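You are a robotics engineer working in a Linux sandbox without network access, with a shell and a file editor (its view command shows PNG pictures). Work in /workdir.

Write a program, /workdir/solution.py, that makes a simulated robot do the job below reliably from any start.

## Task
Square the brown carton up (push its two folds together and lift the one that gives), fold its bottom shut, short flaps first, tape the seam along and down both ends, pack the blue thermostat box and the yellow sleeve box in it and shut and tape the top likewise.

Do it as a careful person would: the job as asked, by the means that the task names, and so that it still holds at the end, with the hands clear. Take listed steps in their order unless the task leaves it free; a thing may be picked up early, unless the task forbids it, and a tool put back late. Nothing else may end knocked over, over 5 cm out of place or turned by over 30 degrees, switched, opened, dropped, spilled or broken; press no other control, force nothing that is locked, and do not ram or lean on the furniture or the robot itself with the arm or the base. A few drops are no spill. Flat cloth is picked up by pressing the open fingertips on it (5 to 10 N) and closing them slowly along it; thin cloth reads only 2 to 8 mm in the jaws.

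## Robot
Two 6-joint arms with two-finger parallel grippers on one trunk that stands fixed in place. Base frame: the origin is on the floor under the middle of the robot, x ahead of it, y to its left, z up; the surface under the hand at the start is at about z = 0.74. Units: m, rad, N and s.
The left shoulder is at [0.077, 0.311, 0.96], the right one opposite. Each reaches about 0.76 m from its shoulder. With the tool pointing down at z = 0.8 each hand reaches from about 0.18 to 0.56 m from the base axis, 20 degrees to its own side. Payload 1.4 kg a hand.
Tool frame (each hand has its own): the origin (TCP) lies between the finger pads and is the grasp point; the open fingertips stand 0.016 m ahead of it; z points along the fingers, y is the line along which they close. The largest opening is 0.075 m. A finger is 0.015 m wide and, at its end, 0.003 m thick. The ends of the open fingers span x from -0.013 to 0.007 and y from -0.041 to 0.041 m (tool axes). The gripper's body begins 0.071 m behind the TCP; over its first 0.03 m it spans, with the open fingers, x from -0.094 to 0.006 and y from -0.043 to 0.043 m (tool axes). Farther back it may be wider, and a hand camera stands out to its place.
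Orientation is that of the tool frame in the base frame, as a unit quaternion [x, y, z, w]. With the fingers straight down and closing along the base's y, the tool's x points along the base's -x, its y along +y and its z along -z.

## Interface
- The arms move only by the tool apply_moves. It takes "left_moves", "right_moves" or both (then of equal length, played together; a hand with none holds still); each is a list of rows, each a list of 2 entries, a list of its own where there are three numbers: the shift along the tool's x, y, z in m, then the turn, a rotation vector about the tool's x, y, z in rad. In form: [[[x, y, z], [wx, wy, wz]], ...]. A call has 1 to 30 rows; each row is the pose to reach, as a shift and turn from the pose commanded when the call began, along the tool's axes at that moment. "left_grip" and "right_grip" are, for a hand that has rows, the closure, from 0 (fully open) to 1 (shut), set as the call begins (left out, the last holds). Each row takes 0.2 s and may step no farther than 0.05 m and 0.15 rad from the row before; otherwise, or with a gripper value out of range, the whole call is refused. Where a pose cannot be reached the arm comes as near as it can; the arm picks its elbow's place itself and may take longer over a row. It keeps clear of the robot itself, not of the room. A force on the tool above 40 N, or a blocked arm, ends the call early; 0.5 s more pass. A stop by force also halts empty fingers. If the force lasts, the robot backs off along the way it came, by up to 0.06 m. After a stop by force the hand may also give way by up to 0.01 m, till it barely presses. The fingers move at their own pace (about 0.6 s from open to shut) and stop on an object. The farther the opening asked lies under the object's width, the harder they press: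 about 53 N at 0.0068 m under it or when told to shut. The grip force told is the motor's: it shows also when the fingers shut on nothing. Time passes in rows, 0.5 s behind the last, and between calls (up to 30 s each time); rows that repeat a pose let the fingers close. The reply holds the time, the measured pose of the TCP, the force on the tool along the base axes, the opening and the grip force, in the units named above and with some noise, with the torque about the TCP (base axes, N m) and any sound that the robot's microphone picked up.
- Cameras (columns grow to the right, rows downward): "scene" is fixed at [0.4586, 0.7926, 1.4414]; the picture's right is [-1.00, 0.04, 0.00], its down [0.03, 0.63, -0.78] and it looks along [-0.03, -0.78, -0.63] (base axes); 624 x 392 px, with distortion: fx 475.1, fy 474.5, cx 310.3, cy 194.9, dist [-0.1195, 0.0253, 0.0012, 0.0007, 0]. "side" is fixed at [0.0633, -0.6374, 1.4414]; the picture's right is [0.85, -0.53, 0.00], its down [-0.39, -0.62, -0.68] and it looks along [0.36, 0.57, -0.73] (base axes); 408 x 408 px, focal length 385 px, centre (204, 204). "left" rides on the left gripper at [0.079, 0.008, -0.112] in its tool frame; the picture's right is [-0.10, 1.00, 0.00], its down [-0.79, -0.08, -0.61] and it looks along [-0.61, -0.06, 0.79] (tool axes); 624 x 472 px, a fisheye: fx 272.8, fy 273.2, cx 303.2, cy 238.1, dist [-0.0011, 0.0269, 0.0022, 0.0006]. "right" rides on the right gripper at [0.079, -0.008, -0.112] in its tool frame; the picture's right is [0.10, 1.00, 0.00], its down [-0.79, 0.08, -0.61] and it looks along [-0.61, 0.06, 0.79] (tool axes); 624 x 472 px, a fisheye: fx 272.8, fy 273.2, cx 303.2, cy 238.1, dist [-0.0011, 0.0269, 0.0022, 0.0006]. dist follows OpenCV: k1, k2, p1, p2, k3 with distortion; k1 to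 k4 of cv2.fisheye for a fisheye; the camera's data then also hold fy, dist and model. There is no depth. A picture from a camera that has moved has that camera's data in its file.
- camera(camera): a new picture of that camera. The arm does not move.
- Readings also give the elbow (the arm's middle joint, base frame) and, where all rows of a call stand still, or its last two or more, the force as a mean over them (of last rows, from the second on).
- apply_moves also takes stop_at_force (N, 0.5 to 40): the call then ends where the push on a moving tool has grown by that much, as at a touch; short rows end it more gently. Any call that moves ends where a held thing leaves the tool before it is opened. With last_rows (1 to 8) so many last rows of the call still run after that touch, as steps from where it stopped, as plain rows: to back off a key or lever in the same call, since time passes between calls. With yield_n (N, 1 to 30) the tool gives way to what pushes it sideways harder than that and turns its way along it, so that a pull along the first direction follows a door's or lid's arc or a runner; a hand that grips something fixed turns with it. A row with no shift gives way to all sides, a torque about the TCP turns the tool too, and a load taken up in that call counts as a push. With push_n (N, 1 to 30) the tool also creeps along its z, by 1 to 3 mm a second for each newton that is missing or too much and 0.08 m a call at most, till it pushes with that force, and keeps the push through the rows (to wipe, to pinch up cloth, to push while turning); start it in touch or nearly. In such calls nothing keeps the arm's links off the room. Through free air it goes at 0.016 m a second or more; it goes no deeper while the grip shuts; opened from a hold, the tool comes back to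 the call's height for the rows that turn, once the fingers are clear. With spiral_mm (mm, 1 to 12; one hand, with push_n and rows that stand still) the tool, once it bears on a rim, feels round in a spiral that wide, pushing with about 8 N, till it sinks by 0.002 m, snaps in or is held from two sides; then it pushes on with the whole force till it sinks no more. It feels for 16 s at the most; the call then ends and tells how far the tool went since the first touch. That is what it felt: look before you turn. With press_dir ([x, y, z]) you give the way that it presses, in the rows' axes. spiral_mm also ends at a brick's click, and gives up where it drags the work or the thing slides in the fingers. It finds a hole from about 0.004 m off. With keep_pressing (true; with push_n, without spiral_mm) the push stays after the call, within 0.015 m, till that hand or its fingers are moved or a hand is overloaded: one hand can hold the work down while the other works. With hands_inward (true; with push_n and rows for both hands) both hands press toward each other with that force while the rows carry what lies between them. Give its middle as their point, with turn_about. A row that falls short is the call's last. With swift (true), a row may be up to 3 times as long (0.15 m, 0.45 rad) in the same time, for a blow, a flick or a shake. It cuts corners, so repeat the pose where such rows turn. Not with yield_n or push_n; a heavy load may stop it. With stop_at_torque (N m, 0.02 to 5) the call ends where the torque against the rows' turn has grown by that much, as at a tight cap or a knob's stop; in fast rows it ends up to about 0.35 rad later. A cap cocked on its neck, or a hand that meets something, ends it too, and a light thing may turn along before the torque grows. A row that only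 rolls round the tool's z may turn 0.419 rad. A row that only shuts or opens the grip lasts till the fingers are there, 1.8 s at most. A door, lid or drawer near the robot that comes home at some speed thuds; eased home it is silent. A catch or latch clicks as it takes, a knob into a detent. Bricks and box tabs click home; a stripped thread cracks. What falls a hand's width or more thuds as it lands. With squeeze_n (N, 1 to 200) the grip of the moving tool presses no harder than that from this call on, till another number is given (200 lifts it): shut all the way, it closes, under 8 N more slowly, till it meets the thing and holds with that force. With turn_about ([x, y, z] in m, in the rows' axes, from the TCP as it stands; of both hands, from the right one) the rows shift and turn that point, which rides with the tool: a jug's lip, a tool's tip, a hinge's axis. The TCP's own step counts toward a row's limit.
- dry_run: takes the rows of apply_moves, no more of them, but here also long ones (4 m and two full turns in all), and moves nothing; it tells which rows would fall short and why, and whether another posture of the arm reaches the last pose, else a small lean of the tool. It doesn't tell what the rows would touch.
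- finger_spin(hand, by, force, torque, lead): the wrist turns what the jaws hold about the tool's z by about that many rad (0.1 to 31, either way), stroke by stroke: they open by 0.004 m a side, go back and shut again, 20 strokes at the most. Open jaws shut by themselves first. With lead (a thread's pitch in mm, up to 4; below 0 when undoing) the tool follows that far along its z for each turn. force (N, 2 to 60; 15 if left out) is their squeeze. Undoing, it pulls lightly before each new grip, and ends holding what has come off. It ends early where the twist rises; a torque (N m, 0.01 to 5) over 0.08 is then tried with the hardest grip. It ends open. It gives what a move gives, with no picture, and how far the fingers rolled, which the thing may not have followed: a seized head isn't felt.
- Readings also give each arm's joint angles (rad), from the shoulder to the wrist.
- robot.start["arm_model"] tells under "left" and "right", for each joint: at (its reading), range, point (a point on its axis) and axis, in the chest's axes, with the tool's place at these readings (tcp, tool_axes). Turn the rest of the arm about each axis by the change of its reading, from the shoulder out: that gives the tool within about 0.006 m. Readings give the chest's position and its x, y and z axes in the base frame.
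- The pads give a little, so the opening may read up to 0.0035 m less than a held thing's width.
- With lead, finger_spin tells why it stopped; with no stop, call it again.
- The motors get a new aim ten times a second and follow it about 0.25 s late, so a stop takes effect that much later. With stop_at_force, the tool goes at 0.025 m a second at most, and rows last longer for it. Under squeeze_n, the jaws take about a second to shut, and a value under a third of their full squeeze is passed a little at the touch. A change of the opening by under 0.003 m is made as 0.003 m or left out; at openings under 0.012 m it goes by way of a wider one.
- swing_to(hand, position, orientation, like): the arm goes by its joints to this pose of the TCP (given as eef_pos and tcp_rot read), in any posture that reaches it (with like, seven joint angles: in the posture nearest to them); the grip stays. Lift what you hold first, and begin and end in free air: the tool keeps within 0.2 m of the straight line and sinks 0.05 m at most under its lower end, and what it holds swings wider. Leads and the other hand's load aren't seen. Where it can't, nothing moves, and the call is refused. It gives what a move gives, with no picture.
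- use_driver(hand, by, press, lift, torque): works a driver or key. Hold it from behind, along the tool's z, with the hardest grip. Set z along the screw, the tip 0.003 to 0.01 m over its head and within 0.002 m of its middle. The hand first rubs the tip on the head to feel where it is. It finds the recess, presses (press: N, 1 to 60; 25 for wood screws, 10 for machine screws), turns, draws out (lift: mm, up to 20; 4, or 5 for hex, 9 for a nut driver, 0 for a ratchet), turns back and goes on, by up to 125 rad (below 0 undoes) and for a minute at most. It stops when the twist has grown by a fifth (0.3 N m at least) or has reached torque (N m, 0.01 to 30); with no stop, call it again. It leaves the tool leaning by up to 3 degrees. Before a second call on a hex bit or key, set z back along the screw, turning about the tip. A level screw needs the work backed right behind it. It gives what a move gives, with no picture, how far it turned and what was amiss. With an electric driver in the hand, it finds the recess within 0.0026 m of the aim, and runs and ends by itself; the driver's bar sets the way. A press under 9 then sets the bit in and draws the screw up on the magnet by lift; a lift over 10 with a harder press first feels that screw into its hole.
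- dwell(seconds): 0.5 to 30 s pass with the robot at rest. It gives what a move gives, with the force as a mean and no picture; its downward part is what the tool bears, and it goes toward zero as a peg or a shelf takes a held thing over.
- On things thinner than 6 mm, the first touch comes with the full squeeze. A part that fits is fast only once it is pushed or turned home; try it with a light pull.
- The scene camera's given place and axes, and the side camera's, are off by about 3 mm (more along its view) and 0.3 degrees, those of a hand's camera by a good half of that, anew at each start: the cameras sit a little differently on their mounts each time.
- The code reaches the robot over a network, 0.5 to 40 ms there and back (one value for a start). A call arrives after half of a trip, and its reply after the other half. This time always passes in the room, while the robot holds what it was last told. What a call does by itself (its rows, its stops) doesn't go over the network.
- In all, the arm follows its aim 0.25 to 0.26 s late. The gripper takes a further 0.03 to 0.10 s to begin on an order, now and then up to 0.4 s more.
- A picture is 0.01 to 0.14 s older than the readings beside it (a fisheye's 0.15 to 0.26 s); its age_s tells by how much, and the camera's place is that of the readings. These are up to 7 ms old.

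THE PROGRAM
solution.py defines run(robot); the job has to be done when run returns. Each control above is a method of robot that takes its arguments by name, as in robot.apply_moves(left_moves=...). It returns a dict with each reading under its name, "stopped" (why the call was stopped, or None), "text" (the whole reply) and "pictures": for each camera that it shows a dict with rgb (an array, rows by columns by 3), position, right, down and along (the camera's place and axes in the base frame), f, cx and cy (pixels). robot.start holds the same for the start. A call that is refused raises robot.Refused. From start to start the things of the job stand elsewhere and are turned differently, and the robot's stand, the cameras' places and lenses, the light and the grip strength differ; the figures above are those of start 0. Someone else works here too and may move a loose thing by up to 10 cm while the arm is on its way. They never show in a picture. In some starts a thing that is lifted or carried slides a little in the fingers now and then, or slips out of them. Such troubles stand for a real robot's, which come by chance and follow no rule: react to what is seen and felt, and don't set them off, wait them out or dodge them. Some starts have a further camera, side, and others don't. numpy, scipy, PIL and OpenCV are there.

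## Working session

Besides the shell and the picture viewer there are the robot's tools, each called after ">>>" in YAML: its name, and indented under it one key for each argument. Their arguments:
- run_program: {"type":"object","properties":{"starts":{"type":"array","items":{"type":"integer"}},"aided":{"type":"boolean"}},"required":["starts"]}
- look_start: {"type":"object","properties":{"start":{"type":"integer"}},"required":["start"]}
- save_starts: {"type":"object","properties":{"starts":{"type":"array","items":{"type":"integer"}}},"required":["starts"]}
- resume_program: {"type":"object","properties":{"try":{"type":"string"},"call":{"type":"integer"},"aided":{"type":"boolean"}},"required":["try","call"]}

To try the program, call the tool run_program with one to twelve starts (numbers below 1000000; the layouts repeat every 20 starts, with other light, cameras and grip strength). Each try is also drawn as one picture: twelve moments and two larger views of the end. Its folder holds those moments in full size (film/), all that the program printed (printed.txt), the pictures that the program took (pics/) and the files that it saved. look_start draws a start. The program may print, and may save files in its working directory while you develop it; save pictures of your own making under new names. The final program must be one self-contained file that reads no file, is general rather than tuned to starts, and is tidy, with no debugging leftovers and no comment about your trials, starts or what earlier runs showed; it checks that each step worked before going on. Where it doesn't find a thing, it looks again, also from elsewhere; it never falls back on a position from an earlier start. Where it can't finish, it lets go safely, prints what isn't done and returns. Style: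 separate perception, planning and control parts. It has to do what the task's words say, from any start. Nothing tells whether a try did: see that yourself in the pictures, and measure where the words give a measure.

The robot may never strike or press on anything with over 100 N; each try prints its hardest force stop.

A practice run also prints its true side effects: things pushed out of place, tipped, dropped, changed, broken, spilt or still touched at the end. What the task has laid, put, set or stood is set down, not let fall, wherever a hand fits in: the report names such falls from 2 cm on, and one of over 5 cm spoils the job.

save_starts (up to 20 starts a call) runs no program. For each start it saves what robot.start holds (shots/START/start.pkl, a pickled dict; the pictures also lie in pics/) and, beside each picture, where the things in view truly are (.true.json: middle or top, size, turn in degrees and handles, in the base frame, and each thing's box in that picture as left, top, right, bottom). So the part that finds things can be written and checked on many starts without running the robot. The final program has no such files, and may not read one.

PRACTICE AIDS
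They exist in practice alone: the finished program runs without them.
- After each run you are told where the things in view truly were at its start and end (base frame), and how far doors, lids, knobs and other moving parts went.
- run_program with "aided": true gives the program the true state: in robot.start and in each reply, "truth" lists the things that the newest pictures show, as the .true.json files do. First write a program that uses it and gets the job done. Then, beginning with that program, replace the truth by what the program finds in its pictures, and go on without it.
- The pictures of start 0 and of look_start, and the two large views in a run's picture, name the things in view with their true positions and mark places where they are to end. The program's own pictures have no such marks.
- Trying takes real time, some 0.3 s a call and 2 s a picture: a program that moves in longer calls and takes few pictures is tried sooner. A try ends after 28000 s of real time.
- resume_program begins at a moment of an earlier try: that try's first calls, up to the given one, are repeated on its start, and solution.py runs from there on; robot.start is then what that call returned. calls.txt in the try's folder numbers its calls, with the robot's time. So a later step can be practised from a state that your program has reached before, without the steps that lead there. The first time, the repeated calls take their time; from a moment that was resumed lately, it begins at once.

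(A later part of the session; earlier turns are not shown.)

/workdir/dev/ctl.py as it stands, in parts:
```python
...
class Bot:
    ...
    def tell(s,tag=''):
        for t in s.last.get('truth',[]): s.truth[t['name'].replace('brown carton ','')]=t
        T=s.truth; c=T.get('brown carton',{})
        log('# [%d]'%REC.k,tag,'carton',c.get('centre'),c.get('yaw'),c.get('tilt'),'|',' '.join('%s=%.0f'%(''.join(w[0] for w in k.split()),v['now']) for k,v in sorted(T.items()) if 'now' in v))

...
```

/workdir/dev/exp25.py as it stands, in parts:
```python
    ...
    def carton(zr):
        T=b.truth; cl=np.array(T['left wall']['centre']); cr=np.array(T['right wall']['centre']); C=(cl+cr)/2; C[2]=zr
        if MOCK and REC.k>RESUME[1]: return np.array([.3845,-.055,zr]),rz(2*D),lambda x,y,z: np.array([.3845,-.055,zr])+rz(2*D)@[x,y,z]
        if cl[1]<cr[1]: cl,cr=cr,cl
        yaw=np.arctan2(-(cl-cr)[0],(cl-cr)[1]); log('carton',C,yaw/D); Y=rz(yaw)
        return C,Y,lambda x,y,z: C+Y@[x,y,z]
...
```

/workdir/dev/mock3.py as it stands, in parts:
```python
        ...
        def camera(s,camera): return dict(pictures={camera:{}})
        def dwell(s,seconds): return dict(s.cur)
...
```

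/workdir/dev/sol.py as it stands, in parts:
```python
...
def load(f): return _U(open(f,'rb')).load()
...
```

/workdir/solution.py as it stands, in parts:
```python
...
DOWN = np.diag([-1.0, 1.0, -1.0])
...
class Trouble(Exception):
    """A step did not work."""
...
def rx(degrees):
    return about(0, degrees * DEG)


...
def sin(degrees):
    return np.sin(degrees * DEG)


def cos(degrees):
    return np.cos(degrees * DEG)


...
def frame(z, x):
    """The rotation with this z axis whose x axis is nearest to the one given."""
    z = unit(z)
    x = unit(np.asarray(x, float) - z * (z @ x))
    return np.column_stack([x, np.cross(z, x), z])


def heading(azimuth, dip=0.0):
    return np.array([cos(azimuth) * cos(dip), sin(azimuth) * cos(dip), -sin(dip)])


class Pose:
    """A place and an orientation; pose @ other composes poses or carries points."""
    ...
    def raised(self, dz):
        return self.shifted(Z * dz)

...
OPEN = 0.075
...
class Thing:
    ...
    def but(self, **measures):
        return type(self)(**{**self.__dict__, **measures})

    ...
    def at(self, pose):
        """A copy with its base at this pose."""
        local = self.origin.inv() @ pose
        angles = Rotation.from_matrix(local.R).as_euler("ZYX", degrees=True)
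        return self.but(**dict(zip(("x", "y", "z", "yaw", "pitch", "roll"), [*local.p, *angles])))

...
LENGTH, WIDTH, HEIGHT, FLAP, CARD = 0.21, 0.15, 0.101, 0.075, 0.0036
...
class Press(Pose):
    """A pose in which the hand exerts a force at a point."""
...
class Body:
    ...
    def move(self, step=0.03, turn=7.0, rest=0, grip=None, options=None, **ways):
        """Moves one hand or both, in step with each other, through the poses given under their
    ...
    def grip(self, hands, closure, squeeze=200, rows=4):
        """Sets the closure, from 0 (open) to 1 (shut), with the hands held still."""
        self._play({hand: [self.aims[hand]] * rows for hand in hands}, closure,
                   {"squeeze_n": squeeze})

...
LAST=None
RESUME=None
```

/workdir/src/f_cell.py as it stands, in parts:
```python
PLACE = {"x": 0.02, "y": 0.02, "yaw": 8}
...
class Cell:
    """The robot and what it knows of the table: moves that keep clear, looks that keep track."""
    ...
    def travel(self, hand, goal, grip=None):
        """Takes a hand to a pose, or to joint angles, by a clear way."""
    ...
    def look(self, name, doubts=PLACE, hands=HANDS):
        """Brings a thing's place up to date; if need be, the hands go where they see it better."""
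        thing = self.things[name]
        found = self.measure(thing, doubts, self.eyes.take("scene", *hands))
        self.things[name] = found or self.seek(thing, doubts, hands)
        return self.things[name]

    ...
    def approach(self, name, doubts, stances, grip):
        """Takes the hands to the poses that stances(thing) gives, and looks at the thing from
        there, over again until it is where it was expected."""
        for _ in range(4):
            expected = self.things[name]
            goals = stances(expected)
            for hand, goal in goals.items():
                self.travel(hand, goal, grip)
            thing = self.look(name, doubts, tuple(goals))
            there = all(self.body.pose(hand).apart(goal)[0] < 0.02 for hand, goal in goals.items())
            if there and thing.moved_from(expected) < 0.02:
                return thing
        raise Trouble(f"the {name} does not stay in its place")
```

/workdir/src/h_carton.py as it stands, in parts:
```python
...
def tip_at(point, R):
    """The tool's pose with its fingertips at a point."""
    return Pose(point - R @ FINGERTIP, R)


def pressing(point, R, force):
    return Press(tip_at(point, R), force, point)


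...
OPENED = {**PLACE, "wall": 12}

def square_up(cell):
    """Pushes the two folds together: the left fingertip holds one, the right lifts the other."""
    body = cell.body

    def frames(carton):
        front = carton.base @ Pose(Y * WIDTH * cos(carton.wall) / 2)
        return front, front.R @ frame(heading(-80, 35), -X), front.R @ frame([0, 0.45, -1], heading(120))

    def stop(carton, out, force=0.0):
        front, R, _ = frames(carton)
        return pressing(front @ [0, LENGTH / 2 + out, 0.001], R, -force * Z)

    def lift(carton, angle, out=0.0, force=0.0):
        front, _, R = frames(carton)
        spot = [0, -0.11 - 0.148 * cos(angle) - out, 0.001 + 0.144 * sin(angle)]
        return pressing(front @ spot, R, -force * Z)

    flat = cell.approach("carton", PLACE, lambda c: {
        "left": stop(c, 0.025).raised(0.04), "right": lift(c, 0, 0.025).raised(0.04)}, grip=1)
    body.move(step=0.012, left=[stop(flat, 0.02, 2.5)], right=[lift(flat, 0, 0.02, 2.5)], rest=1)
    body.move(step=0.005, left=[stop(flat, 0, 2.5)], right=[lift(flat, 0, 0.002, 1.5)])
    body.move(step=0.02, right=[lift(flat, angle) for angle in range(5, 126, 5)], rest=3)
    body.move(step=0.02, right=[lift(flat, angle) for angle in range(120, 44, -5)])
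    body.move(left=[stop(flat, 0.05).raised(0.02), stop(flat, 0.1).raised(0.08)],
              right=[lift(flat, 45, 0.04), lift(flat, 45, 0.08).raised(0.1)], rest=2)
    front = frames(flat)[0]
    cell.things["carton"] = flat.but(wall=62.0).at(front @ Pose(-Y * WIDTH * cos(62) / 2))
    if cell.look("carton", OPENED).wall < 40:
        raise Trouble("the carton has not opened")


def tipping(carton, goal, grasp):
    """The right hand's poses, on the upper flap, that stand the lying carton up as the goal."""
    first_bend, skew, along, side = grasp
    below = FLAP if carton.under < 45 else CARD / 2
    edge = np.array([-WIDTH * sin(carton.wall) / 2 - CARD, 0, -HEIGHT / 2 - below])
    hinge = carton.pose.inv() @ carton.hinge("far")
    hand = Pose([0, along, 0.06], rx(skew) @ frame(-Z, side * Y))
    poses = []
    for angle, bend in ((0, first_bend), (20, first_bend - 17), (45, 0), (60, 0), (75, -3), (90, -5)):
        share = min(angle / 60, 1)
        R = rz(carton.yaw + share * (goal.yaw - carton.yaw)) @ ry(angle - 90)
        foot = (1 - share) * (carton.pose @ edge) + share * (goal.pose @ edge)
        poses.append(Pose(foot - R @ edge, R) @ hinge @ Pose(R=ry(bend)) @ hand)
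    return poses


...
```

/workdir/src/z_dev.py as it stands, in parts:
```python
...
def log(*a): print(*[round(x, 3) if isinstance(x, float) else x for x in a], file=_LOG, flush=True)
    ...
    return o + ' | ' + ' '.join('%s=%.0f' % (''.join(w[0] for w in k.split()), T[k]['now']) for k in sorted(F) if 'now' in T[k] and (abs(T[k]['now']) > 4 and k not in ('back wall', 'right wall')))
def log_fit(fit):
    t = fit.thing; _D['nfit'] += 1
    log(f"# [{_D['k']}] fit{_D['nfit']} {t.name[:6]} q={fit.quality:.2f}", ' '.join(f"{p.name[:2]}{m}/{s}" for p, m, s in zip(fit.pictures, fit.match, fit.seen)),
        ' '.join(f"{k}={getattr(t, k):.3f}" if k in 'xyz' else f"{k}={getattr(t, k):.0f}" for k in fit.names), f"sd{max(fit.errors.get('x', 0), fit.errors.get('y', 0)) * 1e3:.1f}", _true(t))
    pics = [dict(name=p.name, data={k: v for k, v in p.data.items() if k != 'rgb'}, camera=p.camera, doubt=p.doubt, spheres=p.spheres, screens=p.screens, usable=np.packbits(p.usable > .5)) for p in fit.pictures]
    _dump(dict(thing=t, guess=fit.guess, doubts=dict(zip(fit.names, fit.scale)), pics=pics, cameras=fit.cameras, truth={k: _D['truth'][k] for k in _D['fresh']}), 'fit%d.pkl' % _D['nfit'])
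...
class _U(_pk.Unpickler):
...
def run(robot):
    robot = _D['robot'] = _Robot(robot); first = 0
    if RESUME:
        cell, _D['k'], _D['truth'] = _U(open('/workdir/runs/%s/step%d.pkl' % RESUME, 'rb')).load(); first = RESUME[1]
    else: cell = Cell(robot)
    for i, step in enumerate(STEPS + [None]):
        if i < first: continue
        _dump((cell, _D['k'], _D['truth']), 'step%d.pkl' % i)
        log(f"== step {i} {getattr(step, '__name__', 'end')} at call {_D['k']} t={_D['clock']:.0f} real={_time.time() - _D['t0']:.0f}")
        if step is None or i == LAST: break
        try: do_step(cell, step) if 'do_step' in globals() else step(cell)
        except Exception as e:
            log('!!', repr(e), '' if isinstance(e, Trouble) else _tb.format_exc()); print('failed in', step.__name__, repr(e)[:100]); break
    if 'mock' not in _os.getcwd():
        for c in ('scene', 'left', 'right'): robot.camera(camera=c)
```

```bash
cd /workdir; python3 - <<'E'
import re
p='src/z_dev.py'; s=open(p).read()
s=s.replace("""        cell, _D['k'], _D['truth'] = _U(open('/workdir/runs/%s/step%d.pkl' % RESUME, 'rb')).load(); first = RESUME[1]
""","""        r = robot._r.dwell(seconds=0.5); q = np.delete(r['left_joint angles'] + r['right_joint angles'], [2, 9]); first = RESUME[1]
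        cell, _D['k'], _D['truth'] = min((_U(open('/workdir/runs/%s/step%d.pkl' % (d, first), 'rb')).load() for d in RESUME[0]),
                                         key=lambda c: np.abs(np.r_[c[0].body.q['left'], c[0].body.q['right']] - q).sum()); _D['k'] += 1
        cell.__dict__ = {**Cell(_pk.load(open('/workdir/shots/0/start.pkl', 'rb')) and type('R', (), dict(start=_pk.load(open('/workdir/shots/0/start.pkl', 'rb'))))).__dict__, **cell.__dict__}
""")
s=s.replace("def log_fit(fit):","""def tell(tag='', cam='scene'):
    if 'mock' in _os.getcwd(): return
    _D['robot'].camera(camera=cam); T, F = _D['truth'], _D['fresh']; c = T.get('brown carton', {}) if 'brown carton' in F else {}
    log(f"T [{_D['k']}] {tag}", c.get('centre'), c.get('yaw'), c.get('tilt'), ' '.join('%s=%.0f' % (''.join(w[0] for w in k.split()), T[k]['now']) for k in sorted(F) if 'now' in T[k] and (abs(T[k]['now']) > 2.5 and k not in ('back wall',))))
def log_fit(fit):""")
open(p,'w').write(s)
E
cat > dev/build.sh <<'E'
#!/bin/bash
# build.sh [last step or -] [step rundirs...]  -> development build (resumes at that step in whichever run matches)
cd /workdir; L=${1:--}; [ "$L" = - ] && L=None; S=$2; shift; shift
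( cat src/[a-z]_*.py; echo "LAST=$L"; if [ -n "$S" ]; then echo "RESUME=('$*'.split(),$S)"; for d in $*; do echo $d $(grep "== step $S " runs/$d/log.txt) >&2; done; else echo "RESUME=None"; fi ) > solution.py
E
python3 - <<'E'
p='/workdir/src/h_carton.py'; s=open(p).read()
a=s.index("def square_up"); b=s.index("def tipping")
s=s[:a]+'''def square_up(cell):
    """Pushes the two folds together: the left fingertip holds one, and one pad of the open right
    hand lifts the other. The walls are bent well past square, since they spring back."""
    body = cell.body

    def front(carton):
        return carton.base @ Pose(Y * WIDTH * cos(carton.wall) / 2)

    def stop(carton, out, force=0.0):
        R = front(carton).R @ frame(heading(-80, 35), -X)
        return pressing(front(carton) @ [0, LENGTH / 2 + 0.003 + out, 0.001], R, -force * Z)

    def lift(carton, angle, out=0.0, force=0.0):
        base = front(carton)
        pad = base @ [0, -0.108 - 0.147 * cos(angle) - out, 0.001 + 0.142 * sin(angle)]
        R = base.R @ rx(28) @ DOWN
        return Press(tip_at(pad + R[:, 1] * OPEN / 2, R), base.R[:, 1] * force, pad)

    flat = cell.approach("carton", PLACE, lambda c: {
        "left": stop(c, 0.025).raised(0.04), "right": lift(c, 0, 0.025).raised(0.04)},
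        {"left": 1, "right": 0})
    body.move(step=0.012, left=[stop(flat, 0.015, 1)], right=[lift(flat, 0, 0.015)], rest=1)
    body.move(step=0.005, left=[stop(flat, 0, 1), stop(flat, 0, 7)], right=[lift(flat, 0, 0.002)])
    body.move(step=0.005, right=[lift(flat, 0, 0, 12)], rest=1)
    tell('squeezed'); tell('', 'right') #dev
    for angle in (5, 10, 20, 30): #dev
        body.move(step=0.008, right=[lift(flat, angle, 0, 12 * min(1, (45 - angle) / 25))], rest=1); tell(angle) #dev
    body.move(step=0.02, right=[lift(flat, angle, 0, 12 * np.clip((45 - angle) / 25, 0, 1)) for angle in range(35, 126, 5)], rest=3)
    tell(125) #dev
    body.move(step=0.02, right=[lift(flat, angle) for angle in range(120, 44, -5)])
    body.move(left=[stop(flat, 0.05).raised(0.02), stop(flat, 0.1).raised(0.08)],
              right=[lift(flat, 45, 0.03).raised(0.05), lift(flat, 45, 0.08).raised(0.1)], rest=2)
    tell('off') #dev
    opened = flat.but(wall=62.0).at(front(flat) @ Pose(-Y * WIDTH * cos(62) / 2))
    cell.things["carton"] = opened
    if cell.look("carton", OPENED).wall < 40:
        raise Trouble("the carton has not opened")


'''+s[b:]
open(p,'w').write(s)
p='/workdir/src/f_cell.py'; s=open(p).read()
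s=s.replace("self.travel(hand, goal, grip)","self.travel(hand, goal, grip[hand] if isinstance(grip, dict) else grip)")
open(p,'w').write(s)
E
dev/build.sh 6; OMP_NUM_THREADS=1 python3 dev/mock3.py 4 12 19 0;  dev/build.sh 7 5 044_start19 044_start4 044_start12; dev/lg 044_start7 3 | tail -12
```

```text
start 12 33 calls 76 s robot 0 s cpu {'margin': (0.21, 1), 'fixed': (0.024, 19, 'right'), 'arms': (0.046, 17)}
start 19 33 calls 78 s robot 0 s cpu {'margin': (0.18, 1), 'fixed': (0.067, 6, 'left'), 'arms': (0.034, 18)}
start 4 34 calls 78 s robot 1 s cpu {'margin': (0.09, 34), 'fixed': (0.005, 18, 'left'), 'arms': (0.057, 18)}
start 0 34 calls 78 s robot 0 s cpu {'margin': (0.13, 17), 'fixed': (0.03, 6, 'left'), 'arms': (0.087, 9)}
 [51] t=89 l [0.502 0.204 0.777] e[-1. -0.  1.] 0.3d F[ 0. -0.  1.] w0.053
 [52] t=90 l [0.503 0.204 0.776] e[ 0. -0.  1.] 0.2d F[-2.  1.  1.] w0.075
 [53] t=92 l [0.492 0.205 0.848] e[-0. -0. -3.] 0.2d F[ 2. -0. -2.] w0.075
# [55] fit11 yellow q=1.00 sc3/3 le64/64 x=0.501 y=0.203 yaw=0 sd2.4 err [0. 1. 0.] yaw 0.1 tilt 0
choose move the blue thermostat box (0, -30, 0, 15) 0.015
 [56] t=98 r [ 0.612 -0.064  0.833] e[-3.  0.  1.] 0.7d F[-2. -0.  1.] w0.075
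# [58] fit12 blue t q=1.00 sc4/4 ri68/68 x=0.630 y=-0.068 yaw=-34 sd2.3 err [-0. -1.  0.] yaw 0.1 tilt 0
 [59] t=100 r [ 0.628 -0.067  0.77 ] e[-2.  1.  3.] 0.2d F[1. 0. 1.] w0.075
 [60] t=103 r [ 0.628 -0.068  0.769] e[-2.  0.  2.] 0.1d F[6. 3. 4.] w0.059
 [61] t=104 r [ 0.633 -0.065  0.813] e[ -3.   1. -35.] 0.9d F[-6. -3.  0.] w0.043
   TEXT ['stopped in row 4 (right hand): the held thing left the tool; the commanded pose is now the measured one']
!! Stopped('a move stopped: stopped in row 4 (right hand): the held thing left the tool; the commanded pose is now the measured one') 044_start19 == step 5 square_up at call 87 t=129 real=179
044_start4 == step 5 square_up at call 90 t=138 real=184
044_start12 == step 5 square_up at call 85 t=129 real=185
```

>>> resume_program:
  try: "044_start19"
  call: 87
  aided: true

```text
start 19: the program ran to its end; ended at 150 s after 23 calls; force stops 1, the hardest at 47 N; side effects: carton is still touched; carton right is still touched; carton back is still touched; carton left is still touched; picture: runs/045_start19/film.png
truly, at the start (base frame, m): brown carton middle [0.4, -0.152, 0.742], turned -87.0 degrees; blue thermostat box middle [0.406, 0.105, 0.76], turned -89.0 degrees; brown carton inside top [0.356, -0.154, 0.818], turned -87.0 degrees; yellow sleeve box middle [0.52, 0.207, 0.76], turned -124.0 degrees; brown carton left bottom flap middle [0.314, -0.127, 0.748], turned to 0.0 degrees (shut 90.0, open 0.0); brown carton front bottom flap middle [0.312, -0.157, 0.742], turned to 0.0 degrees (shut 90.0, open 0.0); brown carton left wall middle [0.399, -0.122, 0.748], turned to 2.0 degrees (shut 90.0, open 0.0); brown carton back bottom flap middle [0.32, -0.306, 0.751], turned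 to 0.0 degrees (shut 90.0, open 0.0); brown carton left top flap middle [0.484, -0.118, 0.748], turned to 0.0 degrees (shut 90.0, open 0.0); brown carton back wall middle [0.408, -0.302, 0.751], turned to 178.0 degrees (shut 90.0, open 0.0); brown carton front top flap middle [0.489, -0.147, 0.742], turned to 0.0 degrees (shut 90.0, open 0.0); brown carton right bottom flap middle [0.325, -0.336, 0.744], turned to -0.0 degrees (shut 90.0, open 0.0); brown carton right wall middle [0.41, -0.332, 0.744], turned to 2.0 degrees (shut 90.0, open 0.0); brown carton back top flap middle [0.497, -0.297, 0.751], turned to 0.0 degrees (shut 90.0, open 0.0)
truly, at the end (base frame, m): brown carton middle [0.434, -0.061, 0.803], turned -104.0 degrees; blue thermostat box middle [0.338, 0.203, 0.76], turned 0.0 degrees; brown carton inside top [0.402, -0.007, 0.865], turned -104.0 degrees; yellow sleeve box middle [0.504, 0.204, 0.76], turned -180.0 degrees; brown carton right wall middle [0.399, -0.201, 0.911], turned to 2.0 degrees (shut 90.0, open 0.0); brown carton back wall middle [0.406, -0.174, 0.898], turned to 178.0 degrees (shut 90.0, open 0.0); brown carton right bottom flap middle [0.316, -0.18, 0.911], turned to 0.0 degrees (shut 90.0, open 0.0); brown carton left wall middle [0.441, -0.034, 0.791], turned to 2.0 degrees (shut 90.0, open 0.0); brown carton back bottom flap middle [0.32, -0.152, 0.898], turned to 0.0 degrees (shut 90.0, open 0.0); brown carton right top flap middle [0.481, -0.222, 0.911], turned to 0.0 degrees (shut 90.0, open 0.0); brown carton back top flap middle [0.492, -0.195, 0.898], turned to 0.0 degrees (shut 90.0, open 0.0); brown carton left bottom flap middle [0.359, -0.013, 0.791], turned to 0.0 degrees (shut 90.0, open 0.0); brown carton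 left top flap middle [0.523, -0.055, 0.791], turned to 0.0 degrees (shut 90.0, open 0.0); brown carton front bottom flap middle [0.348, -0.039, 0.803], turned to 0.0 degrees (shut 90.0, open 0.0); brown carton front top flap middle [0.52, -0.083, 0.803], turned to 0.0 degrees (shut 90.0, open 0.0); leaflet middle [0.773, -0.123, 0.873], turned -98.0 degrees
truly, parts that move: brown carton left bottom flap turns from 90 (shut) to 0 (open) degrees: 0 at the start, 0 to 0 on the way, 0 at the end; brown carton front bottom flap turns from 90 (shut) to 0 (open) degrees: 0 at the start, 0 to 0 on the way, 0 at the end; brown carton left wall turns from 90 (shut) to 0 (open) degrees: 2 at the start, 2 to 2 on the way, 2 at the end; brown carton back bottom flap turns from 90 (shut) to 0 (open) degrees: 0 at the start, 0 to 0 on the way, 0 at the end; brown carton left top flap turns from 90 (shut) to 0 (open) degrees: 0 at the start, 0 to 0 on the way, 0 at the end; brown carton back wall turns from 90 (shut) to 0 (open) degrees: 178 at the start, 178 to 178 on the way, 178 at the end; brown carton front top flap turns from 90 (shut) to 0 (open) degrees: 0 at the start, 0 to 0 on the way, 0 at the end; brown carton right bottom flap turns from 90 (shut) to 0 (open) degrees: -0 at the start, -0 to -0 on the way, 0 at the end
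failed in square_up Stopped('a move stopped: stopped in row 15 (right hand): the force on the tool passed its limit at 4
```

```bash
cd /workdir; dev/lg 045_start19 5; ls runs/045_start19/pics | tail -14; cat dev/mont.py
```

```text
== step 5 square_up at call 88 t=0 real=106
 [89] t=133 l [0.466 0.058 0.789] e[ 1.  1. -1.] 0.5d F[-5.  1.  2.] w0.000
 [90] t=135 r [ 0.371 -0.334  0.813] e[-1. -1.  0.] 0.6d F[-3.  2.  1.] w0.075
# [93] fit1 carton q=0.99 sc28/28 le64/65 ri96/96 x=0.414 y=-0.158 yaw=-14 sd2.1  n[-3  0  0] f[-3  1  0] l[-2  0  0] r[-4  1  0] | 
 [94] t=137 l [0.462 0.048 0.75 ] e[-0. -0.  3.] 0.4d F[-6.  2.  4.] w0.000 r [ 0.372 -0.324  0.773] e[-0. -2.  0.] 0.4d F[-0. -2.  3.] w0.075
 [95] t=139 l [0.459 0.037 0.745] e[ 7. -7. 24.] 5.6d F[ 4.  7. 16.] w0.000 r [ 0.373 -0.318  0.772] e[-2. -9. -1.] 2.6d F[ 1. -6.  5.] w0.075
 [96] t=142 r [ 0.378 -0.283  0.784] e[ -1. -10.  -7.] 4.0d F[-5. -2.  1.] w0.075
T [97] squeezed [0.435, -0.081, 0.751] -104.0 5 
T [98]  [0.435, -0.081, 0.751] -104.0 5 
 [99] t=143 r [ 0.379 -0.275  0.799] e[-1. -4. -4.] 1.6d F[ 1. -2. -3.] w0.075
T [100] 5 [0.435, -0.081, 0.757] -104.0 8 
 [101] t=144 r [ 0.38  -0.273  0.811] e[-1. -3. -5.] 1.4d F[-1. -1. -3.] w0.075
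T [102] 10 [0.435, -0.08, 0.761] -104.0 10 
 [103] t=145 r [ 0.383 -0.267  0.835] e[-0. -3. -4.] 0.9d F[-0. -2. -3.] w0.075
T [104] 20 [0.436, -0.079, 0.768] -104.0 14 
 [105] t=146 r [ 0.386 -0.269  0.852] e[ 1. -2. -2.] 0.4d F[-1. -1. -3.] w0.075
T [106] 30 [0.436, -0.078, 0.772] -104.0 17 
 [107] t=150 r [ 0.389 -0.204  0.906] e[ -41. -124.   10.] 17.1d F[ 3. -4.  3.] w0.075
   TEXT ['stops so far: 1, the hardest at 47 N', 'stopped in row 15 (right hand): the force on the tool passed its limit at 47 N (the readings are from after the stop); the commanded pose is
!! Stopped('a move stopped: stopped in row 15 (right hand): the force on the tool passed its limit at 47 N (the readings are from after the stop); the commanded pose is now the measured one'
120_scene.json
120_scene.png
122_scene.json
122_scene.png
124_scene.json
124_scene.png
126_scene.json
126_scene.png
128_scene.json
128_scene.png
129_left.json
129_left.png
130_right.json
130_right.png
import sys,cv2,numpy as np,glob,os
def mont(files,out,cols=3,scale=1.0):
    ims=[]
    for f in files:
        im=cv2.imread(f); im=cv2.resize(im,None,fx=scale,fy=scale,interpolation=cv2.INTER_CUBIC if scale>1 else cv2.INTER_AREA)
        cv2.putText(im,os.path.basename(f)[:-4],(5,18),0,0.55,(0,255,255),2); ims.append(im)
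    h=max(i.shape[0] for i in ims);w=max(i.shape[1] for i in ims)
    ims=[cv2.copyMakeBorder(i,0,h-i.shape[0],0,w-i.shape[1],0) for i in ims]
    cols=min(cols,len(ims))
    while len(ims)%cols: ims.append(np.zeros_like(ims[0]))
    cv2.imwrite(out,np.vstack([np.hstack(ims[r:r+cols]) for r in range(0,len(ims),cols)]))
if __name__=='__main__':
    mont(sys.argv[3:],'/workdir/v/a.png',int(sys.argv[1]),float(sys.argv[2]))
```

```bash
cd /workdir; ls -d runs/00* | tr '\n' ' '; for r in runs/00[2-9]_* runs/01[01]_*; do echo "== $r"; f=$r/log.txt; [ -f $f ] || f=$r/printed.txt; grep -c . $f; done; for e in 3 4 5 5b; do echo "-- exp$e"; tail -n +3 dev/exp$e.py | cut -c1-200 | tail -12; done
```

```text
runs/002_start6 runs/003_start10 runs/004_start19 runs/005_start19 runs/006_start19 runs/007_start19 runs/008_start19 runs/009_start19 == runs/002_start6
41
== runs/003_start10
25
== runs/004_start19
21
== runs/005_start19
31
== runs/006_start19
20
== runs/007_start19
36
== runs/008_start19
36
== runs/009_start19
31
== runs/010_start19
37
== runs/011_start19
47
-- exp3
    tip=lambda P,R: (P-R@[0.005,0,0.016],R)
    b.both(jway('left',b.cmd['left'],tip(W(0,0.125,0.15),RL)),jway('right',b.cmd['right'],tip(W(0,-0.28,0.15),RR)),1,1)
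    b.both([tip(W(0,0.125,0.03),RL)],[tip(W(0,-0.28,0.03),RR)])
    b.go('left',tip(W(0,0.125,-0.02),RL),stop_at_force=8)
    b.go('right',tip(W(0,-0.28,-0.02),RR),stop_at_force=8)
    zl=(b.cmd['left'][0]+RL@[0.005,0,0.016])[2]-0.74; zr=(b.cmd['right'][0]+RR@[0.005,0,0.016])[2]-0.74; log(zl,zr)
    b.both([tip(W(0,0.105,zl+0.001),RL)],[tip(W(0,-0.255,zr+0.001),RR)],step=0.005); b.cam('right'); b.tell()
    for a in (5,10,20,35,50,70,90,105):
        b.go('right',tip(W(0,-0.105-0.15*np.cos(a*D),zr+0.145*np.sin(a*D)),RR),step=0.01); b.cam('side'); b.tell(a)
    b.cam('left');b.cam('right')
    b.go('right',tip(W(0,-0.17,zr+0.15),RR),step=0.01); b.cam('side'); b.tell('rel')
    robot.dwell(seconds=5); b.cam('side'); b.tell('rel')
-- exp4
    b.go('right',*jway('right',b.cmd['right'],G([0.49,-0.2,0.83],GQ(10))),step=0.03,turn=0.1); b.cam('scene'); gun()
    RL=frame([0.1,-0.65,-1],[-1,0,0])
    b.go('left',*jway('left',b.cmd['left'],([0.40,-0.07,0.85],RL)),grip=1)
    b.go('left',([0.40,-0.07,0.755],RL),step=0.02); b.cam('left')
    b.go('right',G([0.49,-0.2,0.74],GQ(10)),step=0.02,stop_at_force=6); b.cam('scene'); gun(); b.cam('left')
    p0=b.cmd['right'][0]-GQ(10)@tp; log('roller',p0)
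    for a,dz in ((10,-0.025),(45,-0.02),(70,-0.02)):
        y=-0.02 if a<60 else -0.07
        b.go('right',G(p0+[0.01,y,0.03],GQ(a)),step=0.02)
        b.go('right',G(p0+[0.01,y,dz],GQ(a)),step=0.008,hold=5); gun()
        b.go('right',G(p0+[-0.04,y,dz],GQ(a)),step=0.008); gun()
        b.go('right',G(p0+[-0.04,y,0.03],GQ(a)),step=0.008); b.cam('left',str(a))
-- exp5
    b.both(jway('left',b.cmd['left'],tip(W(0,0.125,0.15),RL)),jway('right',b.cmd['right'],tip(W(0,-0.28,0.15),RR)),1,1)
    b.both([tip(W(0,0.125,0.03),RL)],[tip(W(0,-0.28,0.03),RR)])
    b.go('left',tip(W(0,0.125,-0.02),RL),stop_at_force=8); b.cam('left')
    b.go('right',tip(W(0,-0.28,-0.02),RR),stop_at_force=8)
    zl=(b.cmd['left'][0]+RL@[0,0,0.016])[2]-0.74; zr=(b.cmd['right'][0]+RR@[0,0,0.016])[2]-0.74; log(zl,zr)
    b.both([tip(W(0,0.105,zl+0.001),RL)],[tip(W(0,-0.26,zr+0.001),RR)],step=0.005); b.cam('right'); b.tell()
    arc=lambda a: tip(W(0,-0.110-0.148*np.cos(a*D),zr+0.144*np.sin(a*D)),RR)
    a0=0
    for a in (20,50,90,110,125):
        b.go('right',*[arc(x) for x in np.arange(a0+5,a+1,5)],step=0.02); a0=a; b.cam('scene'); b.tell(a)
    b.cam('left');b.cam('right')
    b.go('right',*[arc(x) for x in np.arange(120,69,-5)],step=0.02); b.cam('scene'); b.tell('rel')
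-- exp5b
    b.go('right',tip(W(0,-0.28,-0.02),RR),stop_at_force=8)
    zl=(b.cmd['left'][0]+RL@[0,0,0.016])[2]-0.74; zr=(b.cmd['right'][0]+RR@[0,0,0.016])[2]-0.74; log(zl,zr)
    b.both([tip(W(0,0.105,zl+0.001),RL)],[tip(W(0,-0.26,zr+0.001),RR)],step=0.005); b.cam('right'); b.tell()
    arc=lambda a: tip(W(0,-0.110-0.148*np.cos(a*D),zr+0.144*np.sin(a*D)),RR)
    a0=0
    for a in (20,50,90,110,125):
        b.go('right',*[arc(x) for x in np.arange(a0+5,a+1,5)],step=0.02); a0=a; b.cam('scene'); b.tell(a)
    b.cam('left');b.cam('right')
    b.go('right',*[arc(x) for x in np.arange(120,69,-5)],step=0.02); b.cam('scene'); b.tell('rel')
    b.go('right',*[arc(x) for x in np.arange(65,39,-5)],step=0.02); b.cam('scene'); b.tell('rel40')
    b.go('right',*[arc(x) for x in np.arange(35,14,-5)],step=0.02); b.cam('scene'); b.tell('rel15')
    robot.dwell(seconds=10); b.cam('scene'); b.tell('rel15')
```

```bash
cd /workdir; for r in runs/002_start6 runs/003_start10 runs/005_start19 runs/010_start19 runs/011_start19; do echo "== $r"; f=$r/log.txt; [ -f $f ] || f=$r/printed.txt; grep -vE "^ l" $f | sed -E 's/(b|f|l|r)(b|t)f=-?[0-2] ?//g; s/ +/ /g' | cut -c1-120 | tail -n +4| head -22; done; python3 dev/mont.py 2 0.8 runs/045_start19/pics/{109,110}*.png 2>/dev/null || ls runs/045_start19/pics | grep png | tail -14
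```

```text
== runs/002_start6
clock: 2.1
left_eef_pos: [0.3526, 0.4917, 0.952]
left_tcp_rot: [-0.003, 1.0, 0.005, 0.001]
left_wrist_force: [-0.8, -0.3, 0.5]
left_moment: [0.0, 0.0, 0.0]
left_gripper_width: 0.0749
left_grasp_force: 0.0
left_joint angles: [-0.515, 0.445, 0.0, 1.389, 1.3, 1.58, -0.51]
left_elbow: [0.1761, 0.3658, 1.1978]
right_eef_pos: [0.4196, -0.5005, 0.9314]
right_tcp_rot: [0.002, 1.0, -0.002, 0.001]
right_wrist_force: [-7.7, 4.4, -3.0]
right_moment: [-0.04, -0.02, -0.01]
right_gripper_width: 0.0749
right_grasp_force: 0.1
right_joint angles: [-0.461, 0.742, 0.0, 1.004, 1.395, 1.574, -0.456]
right_elbow: [0.2379, -0.3879, 1.1551]
right joints allow a turn about the tool's z of: [2.618, -1.571]
chest position: [-0.0002, 0.0002, 0.9597]
chest axes: [[1.0, 0.0, 0.0], [0.0, 1.0, 0.0], [0.0, 0.0, 1.0]]
dict_keys(['stopped', 'text', 'clock', 'left_eef_pos', 'left_tcp_rot', 'left_wrist_force', 'left_moment', 'left_gripper_
taken
== runs/003_start10
 TEXT ['right hand out of reach, approached as far as the arm can: row 8 (row 8: joint 4 at its end (1 is at the shoulde
top2 0.12988166973246962
LOW MARGIN right -1.0 [-0.2401 1.1595 0.6199 1.3527 1.484 -1.4614]
 r t=3.0 p [ 0.5475 -0.4618 0.9099] err [ -2.5 -11.8 79.9] [ 4.7 -8.2 -70.1] F [-2.1, 0.0, 0.5] w 0.0751
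 TEXT ['right hand out of reach, approached as far as the arm can: row 1 (row 1: joint 4 at its end (1 is at the shoulde
top3 -1.0
LOW MARGIN right -1.0 None
 r t=3.8 p [ 0.5465 -0.4616 0.9136] err [-13.5 58.4 113.6] [-0.9 -3.9 -0.1] F [0.7, -1.1, -3.5] w 0.0751
 TEXT ['right hand out of reach, approached as far as the arm can: row 1 (row 1: joint 4 at its end (1 is at the shoulde
top4 0.2676395318309599
LOW MARGIN right -1.0 [-0.05 1.2515 0.7576 1.1657 1.8305 -1.4419]
 r t=4.5 p [ 0.5437 -0.4606 0.9244] err [-16.3 -50.6 154.4] [ 19.7 -25. -78. ] F [-0.4, 0.0, -0.6] w 0.0751
 TEXT ['right hand out of reach, approached as far as the arm can: row 1 (row 1: joint 4 at its end (1 is at the shoulde
 r t=8.3 p [ 0.5812 -0.2973 1.1001] err [ 201.2 -197.3 180.1] [ 22.1 -27.2 -77.2] F [-4.2, 1.1, -3.0] w 0.0751
 TEXT ['right hand out of reach, approached as far as the arm can: row 16 (row 16: joint 4 at its end (1 is at the shoul
[0.0913 0.4811 2.0705 0.2255 0.497 1.9803]
 swing left err [0.2 0.5 0.2] [ 0.3 -0.3 0.2] None
 r t=12.1 p [ 0.5643 -0.2993 1.094 ] err [ 184.3 -199.3 174. ] [ 7.6 -27.2 -31.3] F [-6.9, 0.3, -4.8] w 0.0751
 TEXT ['right hand out of reach, approached as far as the arm can: row 8 (row 8: joint 6 at its end (1 is at the shoulde
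 r t=13.9 p [ 0.5646 -0.2985 1.094 ] err [ 184.6 -198.5 174. ] [ 7.7 -27.3 -31.3] F [1.0, -0.3, 0.2] w 0.0
 r t=16.1 p [ 0.5763 -0.3008 1.0976] err [ 196.3 -200.8 177.6] [ 21. -26.9 -75.5] F [3.1, -0.2, -1.0] w 0.0
 TEXT ['right hand out of reach, approached as far as the arm can: row 8 (row 8: joint 4 at its end (1 is at the shoulde
== runs/005_start19
 r [5] t=10.6 p [ 0.4141 -0.4427 0.7547] err [-1.2 0.5 22.6] [0.2 0.4 0.1] F [4.0, -4.3, -0.7] w 0.0
 TEXT ["stopped in row 2 (right hand): the force on the tool changed by as much as was asked; the commanded pose now lie
-0.0021150523281956435 0.002625232921501186
 r [6] t=12.1 p [ 0.4179 -0.4276 0.755 ] err [ 3.9 -9.3 -0.7] [-1.7 -1.3 0.3] F [2.9, -10.1, 4.8] w 0.0
# [7] carton [0.401, -0.149, 0.742] -87.0 0 | bw=178 lw=2 rw=2
 r [8] t=13.1 p [ 0.4181 -0.4278 0.7609] err [ 4.2 -10.1 -6.4] [-2.4 -1.4 0.7] F [4.4, -6.9, -4.6] w 0.0
# [9] 5 carton [0.401, -0.149, 0.742] -87.0 0 | bw=178 lw=2 rw=2
 r [10] t=14.0 p [ 0.4186 -0.4259 0.7739] err [ 4.8 -9.9 -6. ] [-3. -1.6 0.5] F [3.1, -6.4, -2.0] w 0.0
# [11] 10 carton [0.403, -0.148, 0.746] -85.0 2 | bw=178 lw=2 rw=2
 r [12] t=15.2 p [ 0.4202 -0.4226 0.7973] err [ 6.7 -13.4 -7. ] [-3.9 -2.2 0.5] F [1.9, -9.6, -0.9] w 0.0
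# [13] 20 carton [0.404, -0.148, 0.753] -85.0 6 | bw=178 lw=2 rw=2
 r [14] t=16.5 p [ 0.4226 -0.4148 0.8256] err [ 10.1 -23.6 -12.3] [-6.8 -3.2 0.5] F [3.7, -14.1, 0.1] w 0.0
# [15] 35 carton [0.404, -0.147, 0.757] -85.0 9 | bw=174 lw=6 rw=6
 r [16] t=17.8 p [ 0.4172 -0.3818 0.8582] err [ 6.1 -17. -7.6] [-5.1 -2.1 0.4] F [3.5, -12.5, 5.7] w 0.0
# [17] 50 carton [0.404, -0.15, 0.742] -85.0 0 | bw=136 lw=44 rw=44
 r [18] t=19.6 p [ 0.4132 -0.3162 0.8979] err [4.4 3.5 6.9] [ 1.9 -1.6 -0.6] F [5.5, -7.7, 9.3] w 0.0
# [19] 70 carton [0.404, -0.15, 0.743] -85.0 1 | bw=105 lw=75 rw=75
 r [20] t=21.3 p [ 0.4067 -0.2661 0.9043] err [0.6 2.4 4.6] [ 1. -0.5 -0.2] F [0.4, -6.2, 8.2] w 0.0
# [21] 90 carton [0.404, -0.175, 0.744] -87.0 1 | bw=77 ltf=5 lw=103 rw=103
 r [22] t=22.6 p [ 0.4037 -0.2417 0.8869] err [ -0.4 -12. -7.9] [-4.1 -0. 0.4] F [3.3, -10.3, 1.7] w 0.0
# [23] 105 carton [0.387, -0.208, 0.754] -94.0 6 | bw=49 lw=131 rw=131
 r [26] t=25.4 p [ 0.4107 -0.3328 0.9044] err [ 1.2 0.6 -0.3] [-0.3 -0.4 -0.2] F [-5.9, 3.9, -0.6] w 0.0
== runs/010_start19
 r [13] t=28.4 p [ 0.4119 -0.4368 0.7555] err [-3.1 1.4 20.9] [ 0.3 -0.2 0.4] F [2.1, -2.4, -0.2] w 0.0
 TEXT ["stopped in row 2 (right hand): the force on the tool changed by as much as was asked; the commanded pose now lie
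-0.004077222981616724 0.0009092559171982595
 r [14] t=29.7 p [ 0.4172 -0.4255 0.7554] err [ 3.2 -7.3 -1.1] [-1.4 -1. -0.1] F [3.9, -9.8, 3.7] w 0.0
# [15] carton [0.401, -0.147, 0.742] -87.0 0 | bw=178 lw=2 rw=2
 r [16] t=31.1 p [ 0.4209 -0.4221 0.7959] err [ 7.5 -14.8 -8.9] [-4.1 -1.6 0.3] F [1.6, -7.8, -1.9] w 0.0
# [17] 20 carton [0.403, -0.148, 0.752] -86.0 6 | bw=178 lw=2 rw=2
 r [18] t=32.8 p [ 0.4183 -0.383 0.8548] err [ 7.2 -19.6 -11. ] [-6. -1.8 0.5] F [2.8, -12.0, 4.4] w 0.0
# [19] 50 carton [0.403, -0.148, 0.742] -86.0 0 | bw=139 lw=41 rw=41
 r [20] t=35.0 p [ 0.4097 -0.2594 0.9065] err [3.6 9. 7. ] [ 3. -0.9 -0.5] F [5.1, -2.8, 7.2] w 0.0
# [21] 90 carton [0.403, -0.148, 0.743] -86.0 1 | bw=84 lw=96 rw=96
 r [22] t=36.3 p [ 0.4059 -0.2091 0.8958] err [2.4 8.8 5. ] [ 3.3 -0.4 -0. ] F [5.1, -1.6, 3.6] w 0.0
# [23] 110 carton [0.403, -0.15, 0.743] -86.0 1 | bw=64 lw=116 rw=116
 r [24] t=37.5 p [ 0.4 -0.1859 0.8711] err [-1.7 -2.3 -2.4] [-0.4 0.2 0.1] F [-1.5, -5.7, 5.2] w 0.0
# [25] 125 carton [0.401, -0.163, 0.749] -87.0 4 | bw=45 lw=135 rw=135
 r [28] t=40.3 p [ 0.4111 -0.319 0.8872] err [ 2.4 -0. -3.6] [-0.5 -0.2 -0.1] F [-4.7, 2.5, 0.3] w 0.0
======== live from call 29
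# [29] rel carton [0.401, -0.161, 0.742] -87.0 0 | bw=102 lw=78 rw=78
 r [30] t=42.2 p [ 0.4121 -0.3791 0.8468] err [ 0.1 2.5 -1.3] [-0.1 0.1 -0.2] F [-5.9, 3.9, 0.6] w 0.0
# [31] rel40 carton [0.401, -0.161, 0.742] -87.0 0 | bw=106 lw=74 rw=74
 r [32] t=43.7 p [ 0.4151 -0.4117 0.7919] err [ 1.5 -0.5 -0.9] [-0.2 0.1 -0.2] F [-4.6, 4.4, 1.9] w 0.0
# [33] rel15 carton [0.401, -0.161, 0.742] -87.0 0 | bw=106 lw=74 rw=74
== runs/011_start19
 r [13] t=28.4 p [ 0.4119 -0.4368 0.7555] err [-3.1 1.4 20.9] [ 0.3 -0.2 0.4] F [2.1, -2.4, -0.2] w 0.0
 TEXT ["stopped in row 2 (right hand): the force on the tool changed by as much as was asked; the commanded pose now lie
-0.004077222981616724 0.0009092559171982595
 r [14] t=29.7 p [ 0.4172 -0.4255 0.7554] err [ 3.2 -7.3 -1.1] [-1.4 -1. -0.1] F [3.9, -9.8, 3.7] w 0.0
# [15] carton [0.401, -0.147, 0.742] -87.0 0 | bw=178 lw=2 rw=2
 r [16] t=31.1 p [ 0.4209 -0.4221 0.7959] err [ 7.5 -14.8 -8.9] [-4.1 -1.6 0.3] F [1.6, -7.8, -1.9] w 0.0
# [17] 20 carton [0.403, -0.148, 0.752] -86.0 6 | bw=178 lw=2 rw=2
 r [18] t=32.8 p [ 0.4183 -0.383 0.8548] err [ 7.2 -19.6 -11. ] [-6. -1.8 0.5] F [2.8, -12.0, 4.4] w 0.0
# [19] 50 carton [0.403, -0.148, 0.742] -86.0 0 | bw=139 lw=41 rw=41
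 r [20] t=35.0 p [ 0.4097 -0.2594 0.9065] err [3.6 9. 7. ] [ 3. -0.9 -0.5] F [5.1, -2.8, 7.2] w 0.0
# [21] 90 carton [0.403, -0.148, 0.743] -86.0 1 | bw=84 lw=96 rw=96
 r [22] t=36.3 p [ 0.4059 -0.2091 0.8958] err [2.4 8.8 5. ] [ 3.3 -0.4 -0. ] F [5.1, -1.6, 3.6] w 0.0
# [23] 110 carton [0.403, -0.15, 0.743] -86.0 1 | bw=64 lw=116 rw=116
 r [24] t=37.5 p [ 0.4 -0.1859 0.8711] err [-1.7 -2.3 -2.4] [-0.4 0.2 0.1] F [-1.5, -5.7, 5.2] w 0.0
# [25] 125 carton [0.401, -0.163, 0.749] -87.0 4 | bw=45 lw=135 rw=135
 r [28] t=40.3 p [ 0.4111 -0.319 0.8872] err [ 2.4 -0. -3.6] [-0.5 -0.2 -0.1] F [-4.7, 2.5, 0.3] w 0.0
# [29] rel carton [0.401, -0.161, 0.742] -87.0 0 | bw=102 lw=78 rw=78
 r [30] t=42.2 p [ 0.4121 -0.3791 0.8468] err [ 0.1 2.5 -1.3] [-0.1 0.1 -0.2] F [-5.9, 3.9, 0.6] w 0.0
# [31] rel40 carton [0.401, -0.161, 0.742] -87.0 0 | bw=106 lw=74 rw=74
 r [32] t=43.7 p [ 0.4151 -0.4117 0.7919] err [ 1.5 -0.5 -0.9] [-0.2 0.1 -0.2] F [-4.6, 4.4, 1.9] w 0.0
# [33] rel15 carton [0.401, -0.161, 0.742] -87.0 0 | bw=106 lw=74 rw=74
======== live from call 35
106_right.png
111_scene.png
112_left.png
113_right.png
117_scene.png
118_right.png
120_scene.png
122_scene.png
124_scene.png
126_scene.png
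128_scene.png
129_left.png
130_right.png
```

```bash
cd /workdir; python3 - <<'E'
p='/workdir/src/h_carton.py'; s=open(p).read()
a=s.index("def square_up"); b=s.index("def tipping")
s=s[:a]+'''def square_up(cell):
    """Pushes the two folds together: the left fingertip holds one, and the right one lifts the
    other along its arc. The walls are bent well past square, since they spring back."""
    body = cell.body

    def front(carton):
        return carton.base @ Pose(Y * WIDTH * cos(carton.wall) / 2)

    def stop(carton, out, force=0.0):
        R = front(carton).R @ frame(heading(-80, 35), -X)
        return pressing(front(carton) @ [0, LENGTH / 2 + 0.003 + out, 0.001], R, -force * Z)

    def lift(carton, angle, out=0.0):
        spot = [0, -0.108 - 0.147 * cos(angle) - out, 0.001 + 0.142 * sin(angle)]
        return tip_at(front(carton) @ spot, front(carton).R @ rx(22) @ DOWN)

    flat = cell.approach("carton", PLACE, lambda c: {
        "left": stop(c, 0.025).raised(0.04), "right": lift(c, 0, 0.025).raised(0.04)}, grip=1)
    body.move(step=0.012, left=[stop(flat, 0.015, 1)], right=[lift(flat, 0, 0.022)], rest=1)
    body.move(step=0.005, left=[stop(flat, 0, 1), stop(flat, 0, 3)],
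              right=[lift(flat, 0, 0.005), lift(flat, 0, -0.008)], rest=1)
    tell('squeezed') #dev
    for angle in (10, 20, 30, 40, 50): #dev
        body.move(step=0.008, right=[lift(flat, angle, -0.008 * (angle < 35))], rest=1); tell(angle) #dev
    body.move(step=0.02, right=[lift(flat, angle) for angle in range(55, 126, 5)], rest=3)
    tell(125) #dev
    body.move(step=0.02, right=[lift(flat, angle) for angle in range(120, 44, -5)])
    body.move(left=[stop(flat, 0.05).raised(0.02), stop(flat, 0.1).raised(0.08)],
              right=[lift(flat, 45, 0.04), lift(flat, 45, 0.08).raised(0.1)], rest=2)
    tell('off') #dev
    opened = flat.but(wall=62.0).at(front(flat) @ Pose(-Y * WIDTH * cos(62) / 2))
    cell.things["carton"] = opened
    if cell.look("carton", OPENED).wall < 40:
        raise Trouble("the carton has not opened")


'''+s[b:]
open(p,'w').write(s)
p='/workdir/src/f_cell.py'; s=open(p).read()
s=s.replace("self.travel(hand, goal, grip[hand] if isinstance(grip, dict) else grip)","self.travel(hand, goal, grip)")
open(p,'w').write(s)
E
dev/build.sh 7 5 044_start19 044_start4 044_start12
```

```text
044_start19 == step 5 square_up at call 87 t=129 real=179
044_start4 == step 5 square_up at call 90 t=138 real=184
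044_start12 == step 5 square_up at call 85 t=129 real=185
```

>>> resume_program:
  try: "044_start19"
  call: 87
  aided: true

```text
start 19: the program ran to its end; ended at 180 s after 41 calls; force stops 0; side effects: carton back bottom is still touched; picture: runs/046_start19/film.png
truly, at the start (base frame, m): brown carton middle [0.4, -0.152, 0.742], turned -87.0 degrees; blue thermostat box middle [0.406, 0.105, 0.76], turned -89.0 degrees; brown carton inside top [0.356, -0.154, 0.818], turned -87.0 degrees; yellow sleeve box middle [0.52, 0.207, 0.76], turned -124.0 degrees; brown carton left bottom flap middle [0.314, -0.127, 0.748], turned to 0.0 degrees (shut 90.0, open 0.0); brown carton front bottom flap middle [0.312, -0.157, 0.742], turned to 0.0 degrees (shut 90.0, open 0.0); brown carton left wall middle [0.399, -0.122, 0.748], turned to 2.0 degrees (shut 90.0, open 0.0); brown carton back bottom flap middle [0.32, -0.306, 0.751], turned to 0.0 degrees (shut 90.0, open 0.0); brown carton left top flap middle [0.484, -0.118, 0.748], turned to 0.0 degrees (shut 90.0, open 0.0); brown carton back wall middle [0.408, -0.302, 0.751], turned to 178.0 degrees (shut 90.0, open 0.0); brown carton front top flap middle [0.489, -0.147, 0.742], turned to 0.0 degrees (shut 90.0, open 0.0); brown carton right bottom flap middle [0.325, -0.336, 0.744], turned to -0.0 degrees (shut 90.0, open 0.0); brown carton right wall middle [0.41, -0.332, 0.744], turned to 2.0 degrees (shut 90.0, open 0.0); brown carton back top flap middle [0.497, -0.297, 0.751], turned to 0.0 degrees (shut 90.0, open 0.0)
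truly, at the end (base frame, m): brown carton middle [0.323, -0.015, 0.866], turned -90.0 degrees; blue thermostat box middle [0.338, 0.203, 0.76], turned 0.0 degrees; brown carton inside top [0.399, -0.015, 0.911], turned -90.0 degrees; yellow sleeve box middle [0.504, 0.204, 0.76], turned -180.0 degrees; brown carton back bottom flap middle [0.441, -0.104, 0.955], turned to 9.0 degrees (shut 90.0, open 0.0); brown carton right bottom flap middle [0.382, -0.167, 0.951], turned to -3.0 degrees (shut 90.0, open 0.0); brown carton front bottom flap middle [0.323, -0.015, 0.955], turned to 0.2 degrees (shut 90.0, open 0.0); brown carton left bottom flap middle [0.387, 0.047, 0.951], turned to 0.0 degrees (shut 90.0, open 0.0); brown carton back wall middle [0.447, -0.104, 0.866], turned to 126.1 degrees (shut 90.0, open 0.0); brown carton left wall middle [0.387, 0.047, 0.866], turned to 53.9 degrees (shut 90.0, open 0.0); brown carton left top flap middle [0.387, 0.048, 0.782], turned to -1.0 degrees (shut 90.0, open 0.0); brown carton right wall middle [0.383, -0.166, 0.866], turned to 53.9 degrees (shut 90.0, open 0.0); brown carton back top flap middle [0.446, -0.104, 0.778], turned to 1.9 degrees (shut 90.0, open 0.0); brown carton front top flap middle [0.324, -0.015, 0.778], turned to 1.5 degrees (shut 90.0, open 0.0); brown carton right top flap middle [0.383, -0.165, 0.782], turned to 1.1 degrees (shut 90.0, open 0.0); leaflet middle [0.773, -0.123, 0.873], turned -98.0 degrees
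truly, parts that move: brown carton left bottom flap turns from 90 (shut) to 0 (open) degrees: 0 at the start, 0 to 0 on the way, 0 at the end; brown carton front bottom flap turns from 90 (shut) to 0 (open) degrees: 0 at the start, 0 to 0.2 on the way, 0.2 at the end; brown carton left wall turns from 90 (shut) to 0 (open) degrees: 2 at the start, 2 to 119.2 on the way, 53.9 at the end; brown carton back bottom flap turns from 90 (shut) to 0 (open) degrees: 0 at the start, -20.5 to 11.2 on the way, 9 at the end; brown carton left top flap turns from 90 (shut) to 0 (open) degrees: 0 at the start, -1.2 to 0 on the way, -1 at the end; brown carton back wall turns from 90 (shut) to 0 (open) degrees: 178 at the start, 60.8 to 178 on the way, 126.1 at the end; brown carton front top flap turns from 90 (shut) to 0 (open) degrees: 0 at the start, 0 to 4.5 on the way, 1.5 at the end; brown carton right bottom flap turns from 90 (shut) to 0 (open) degrees: -0 at the start, -4.2 to -0 on the way, -3 at the end
```

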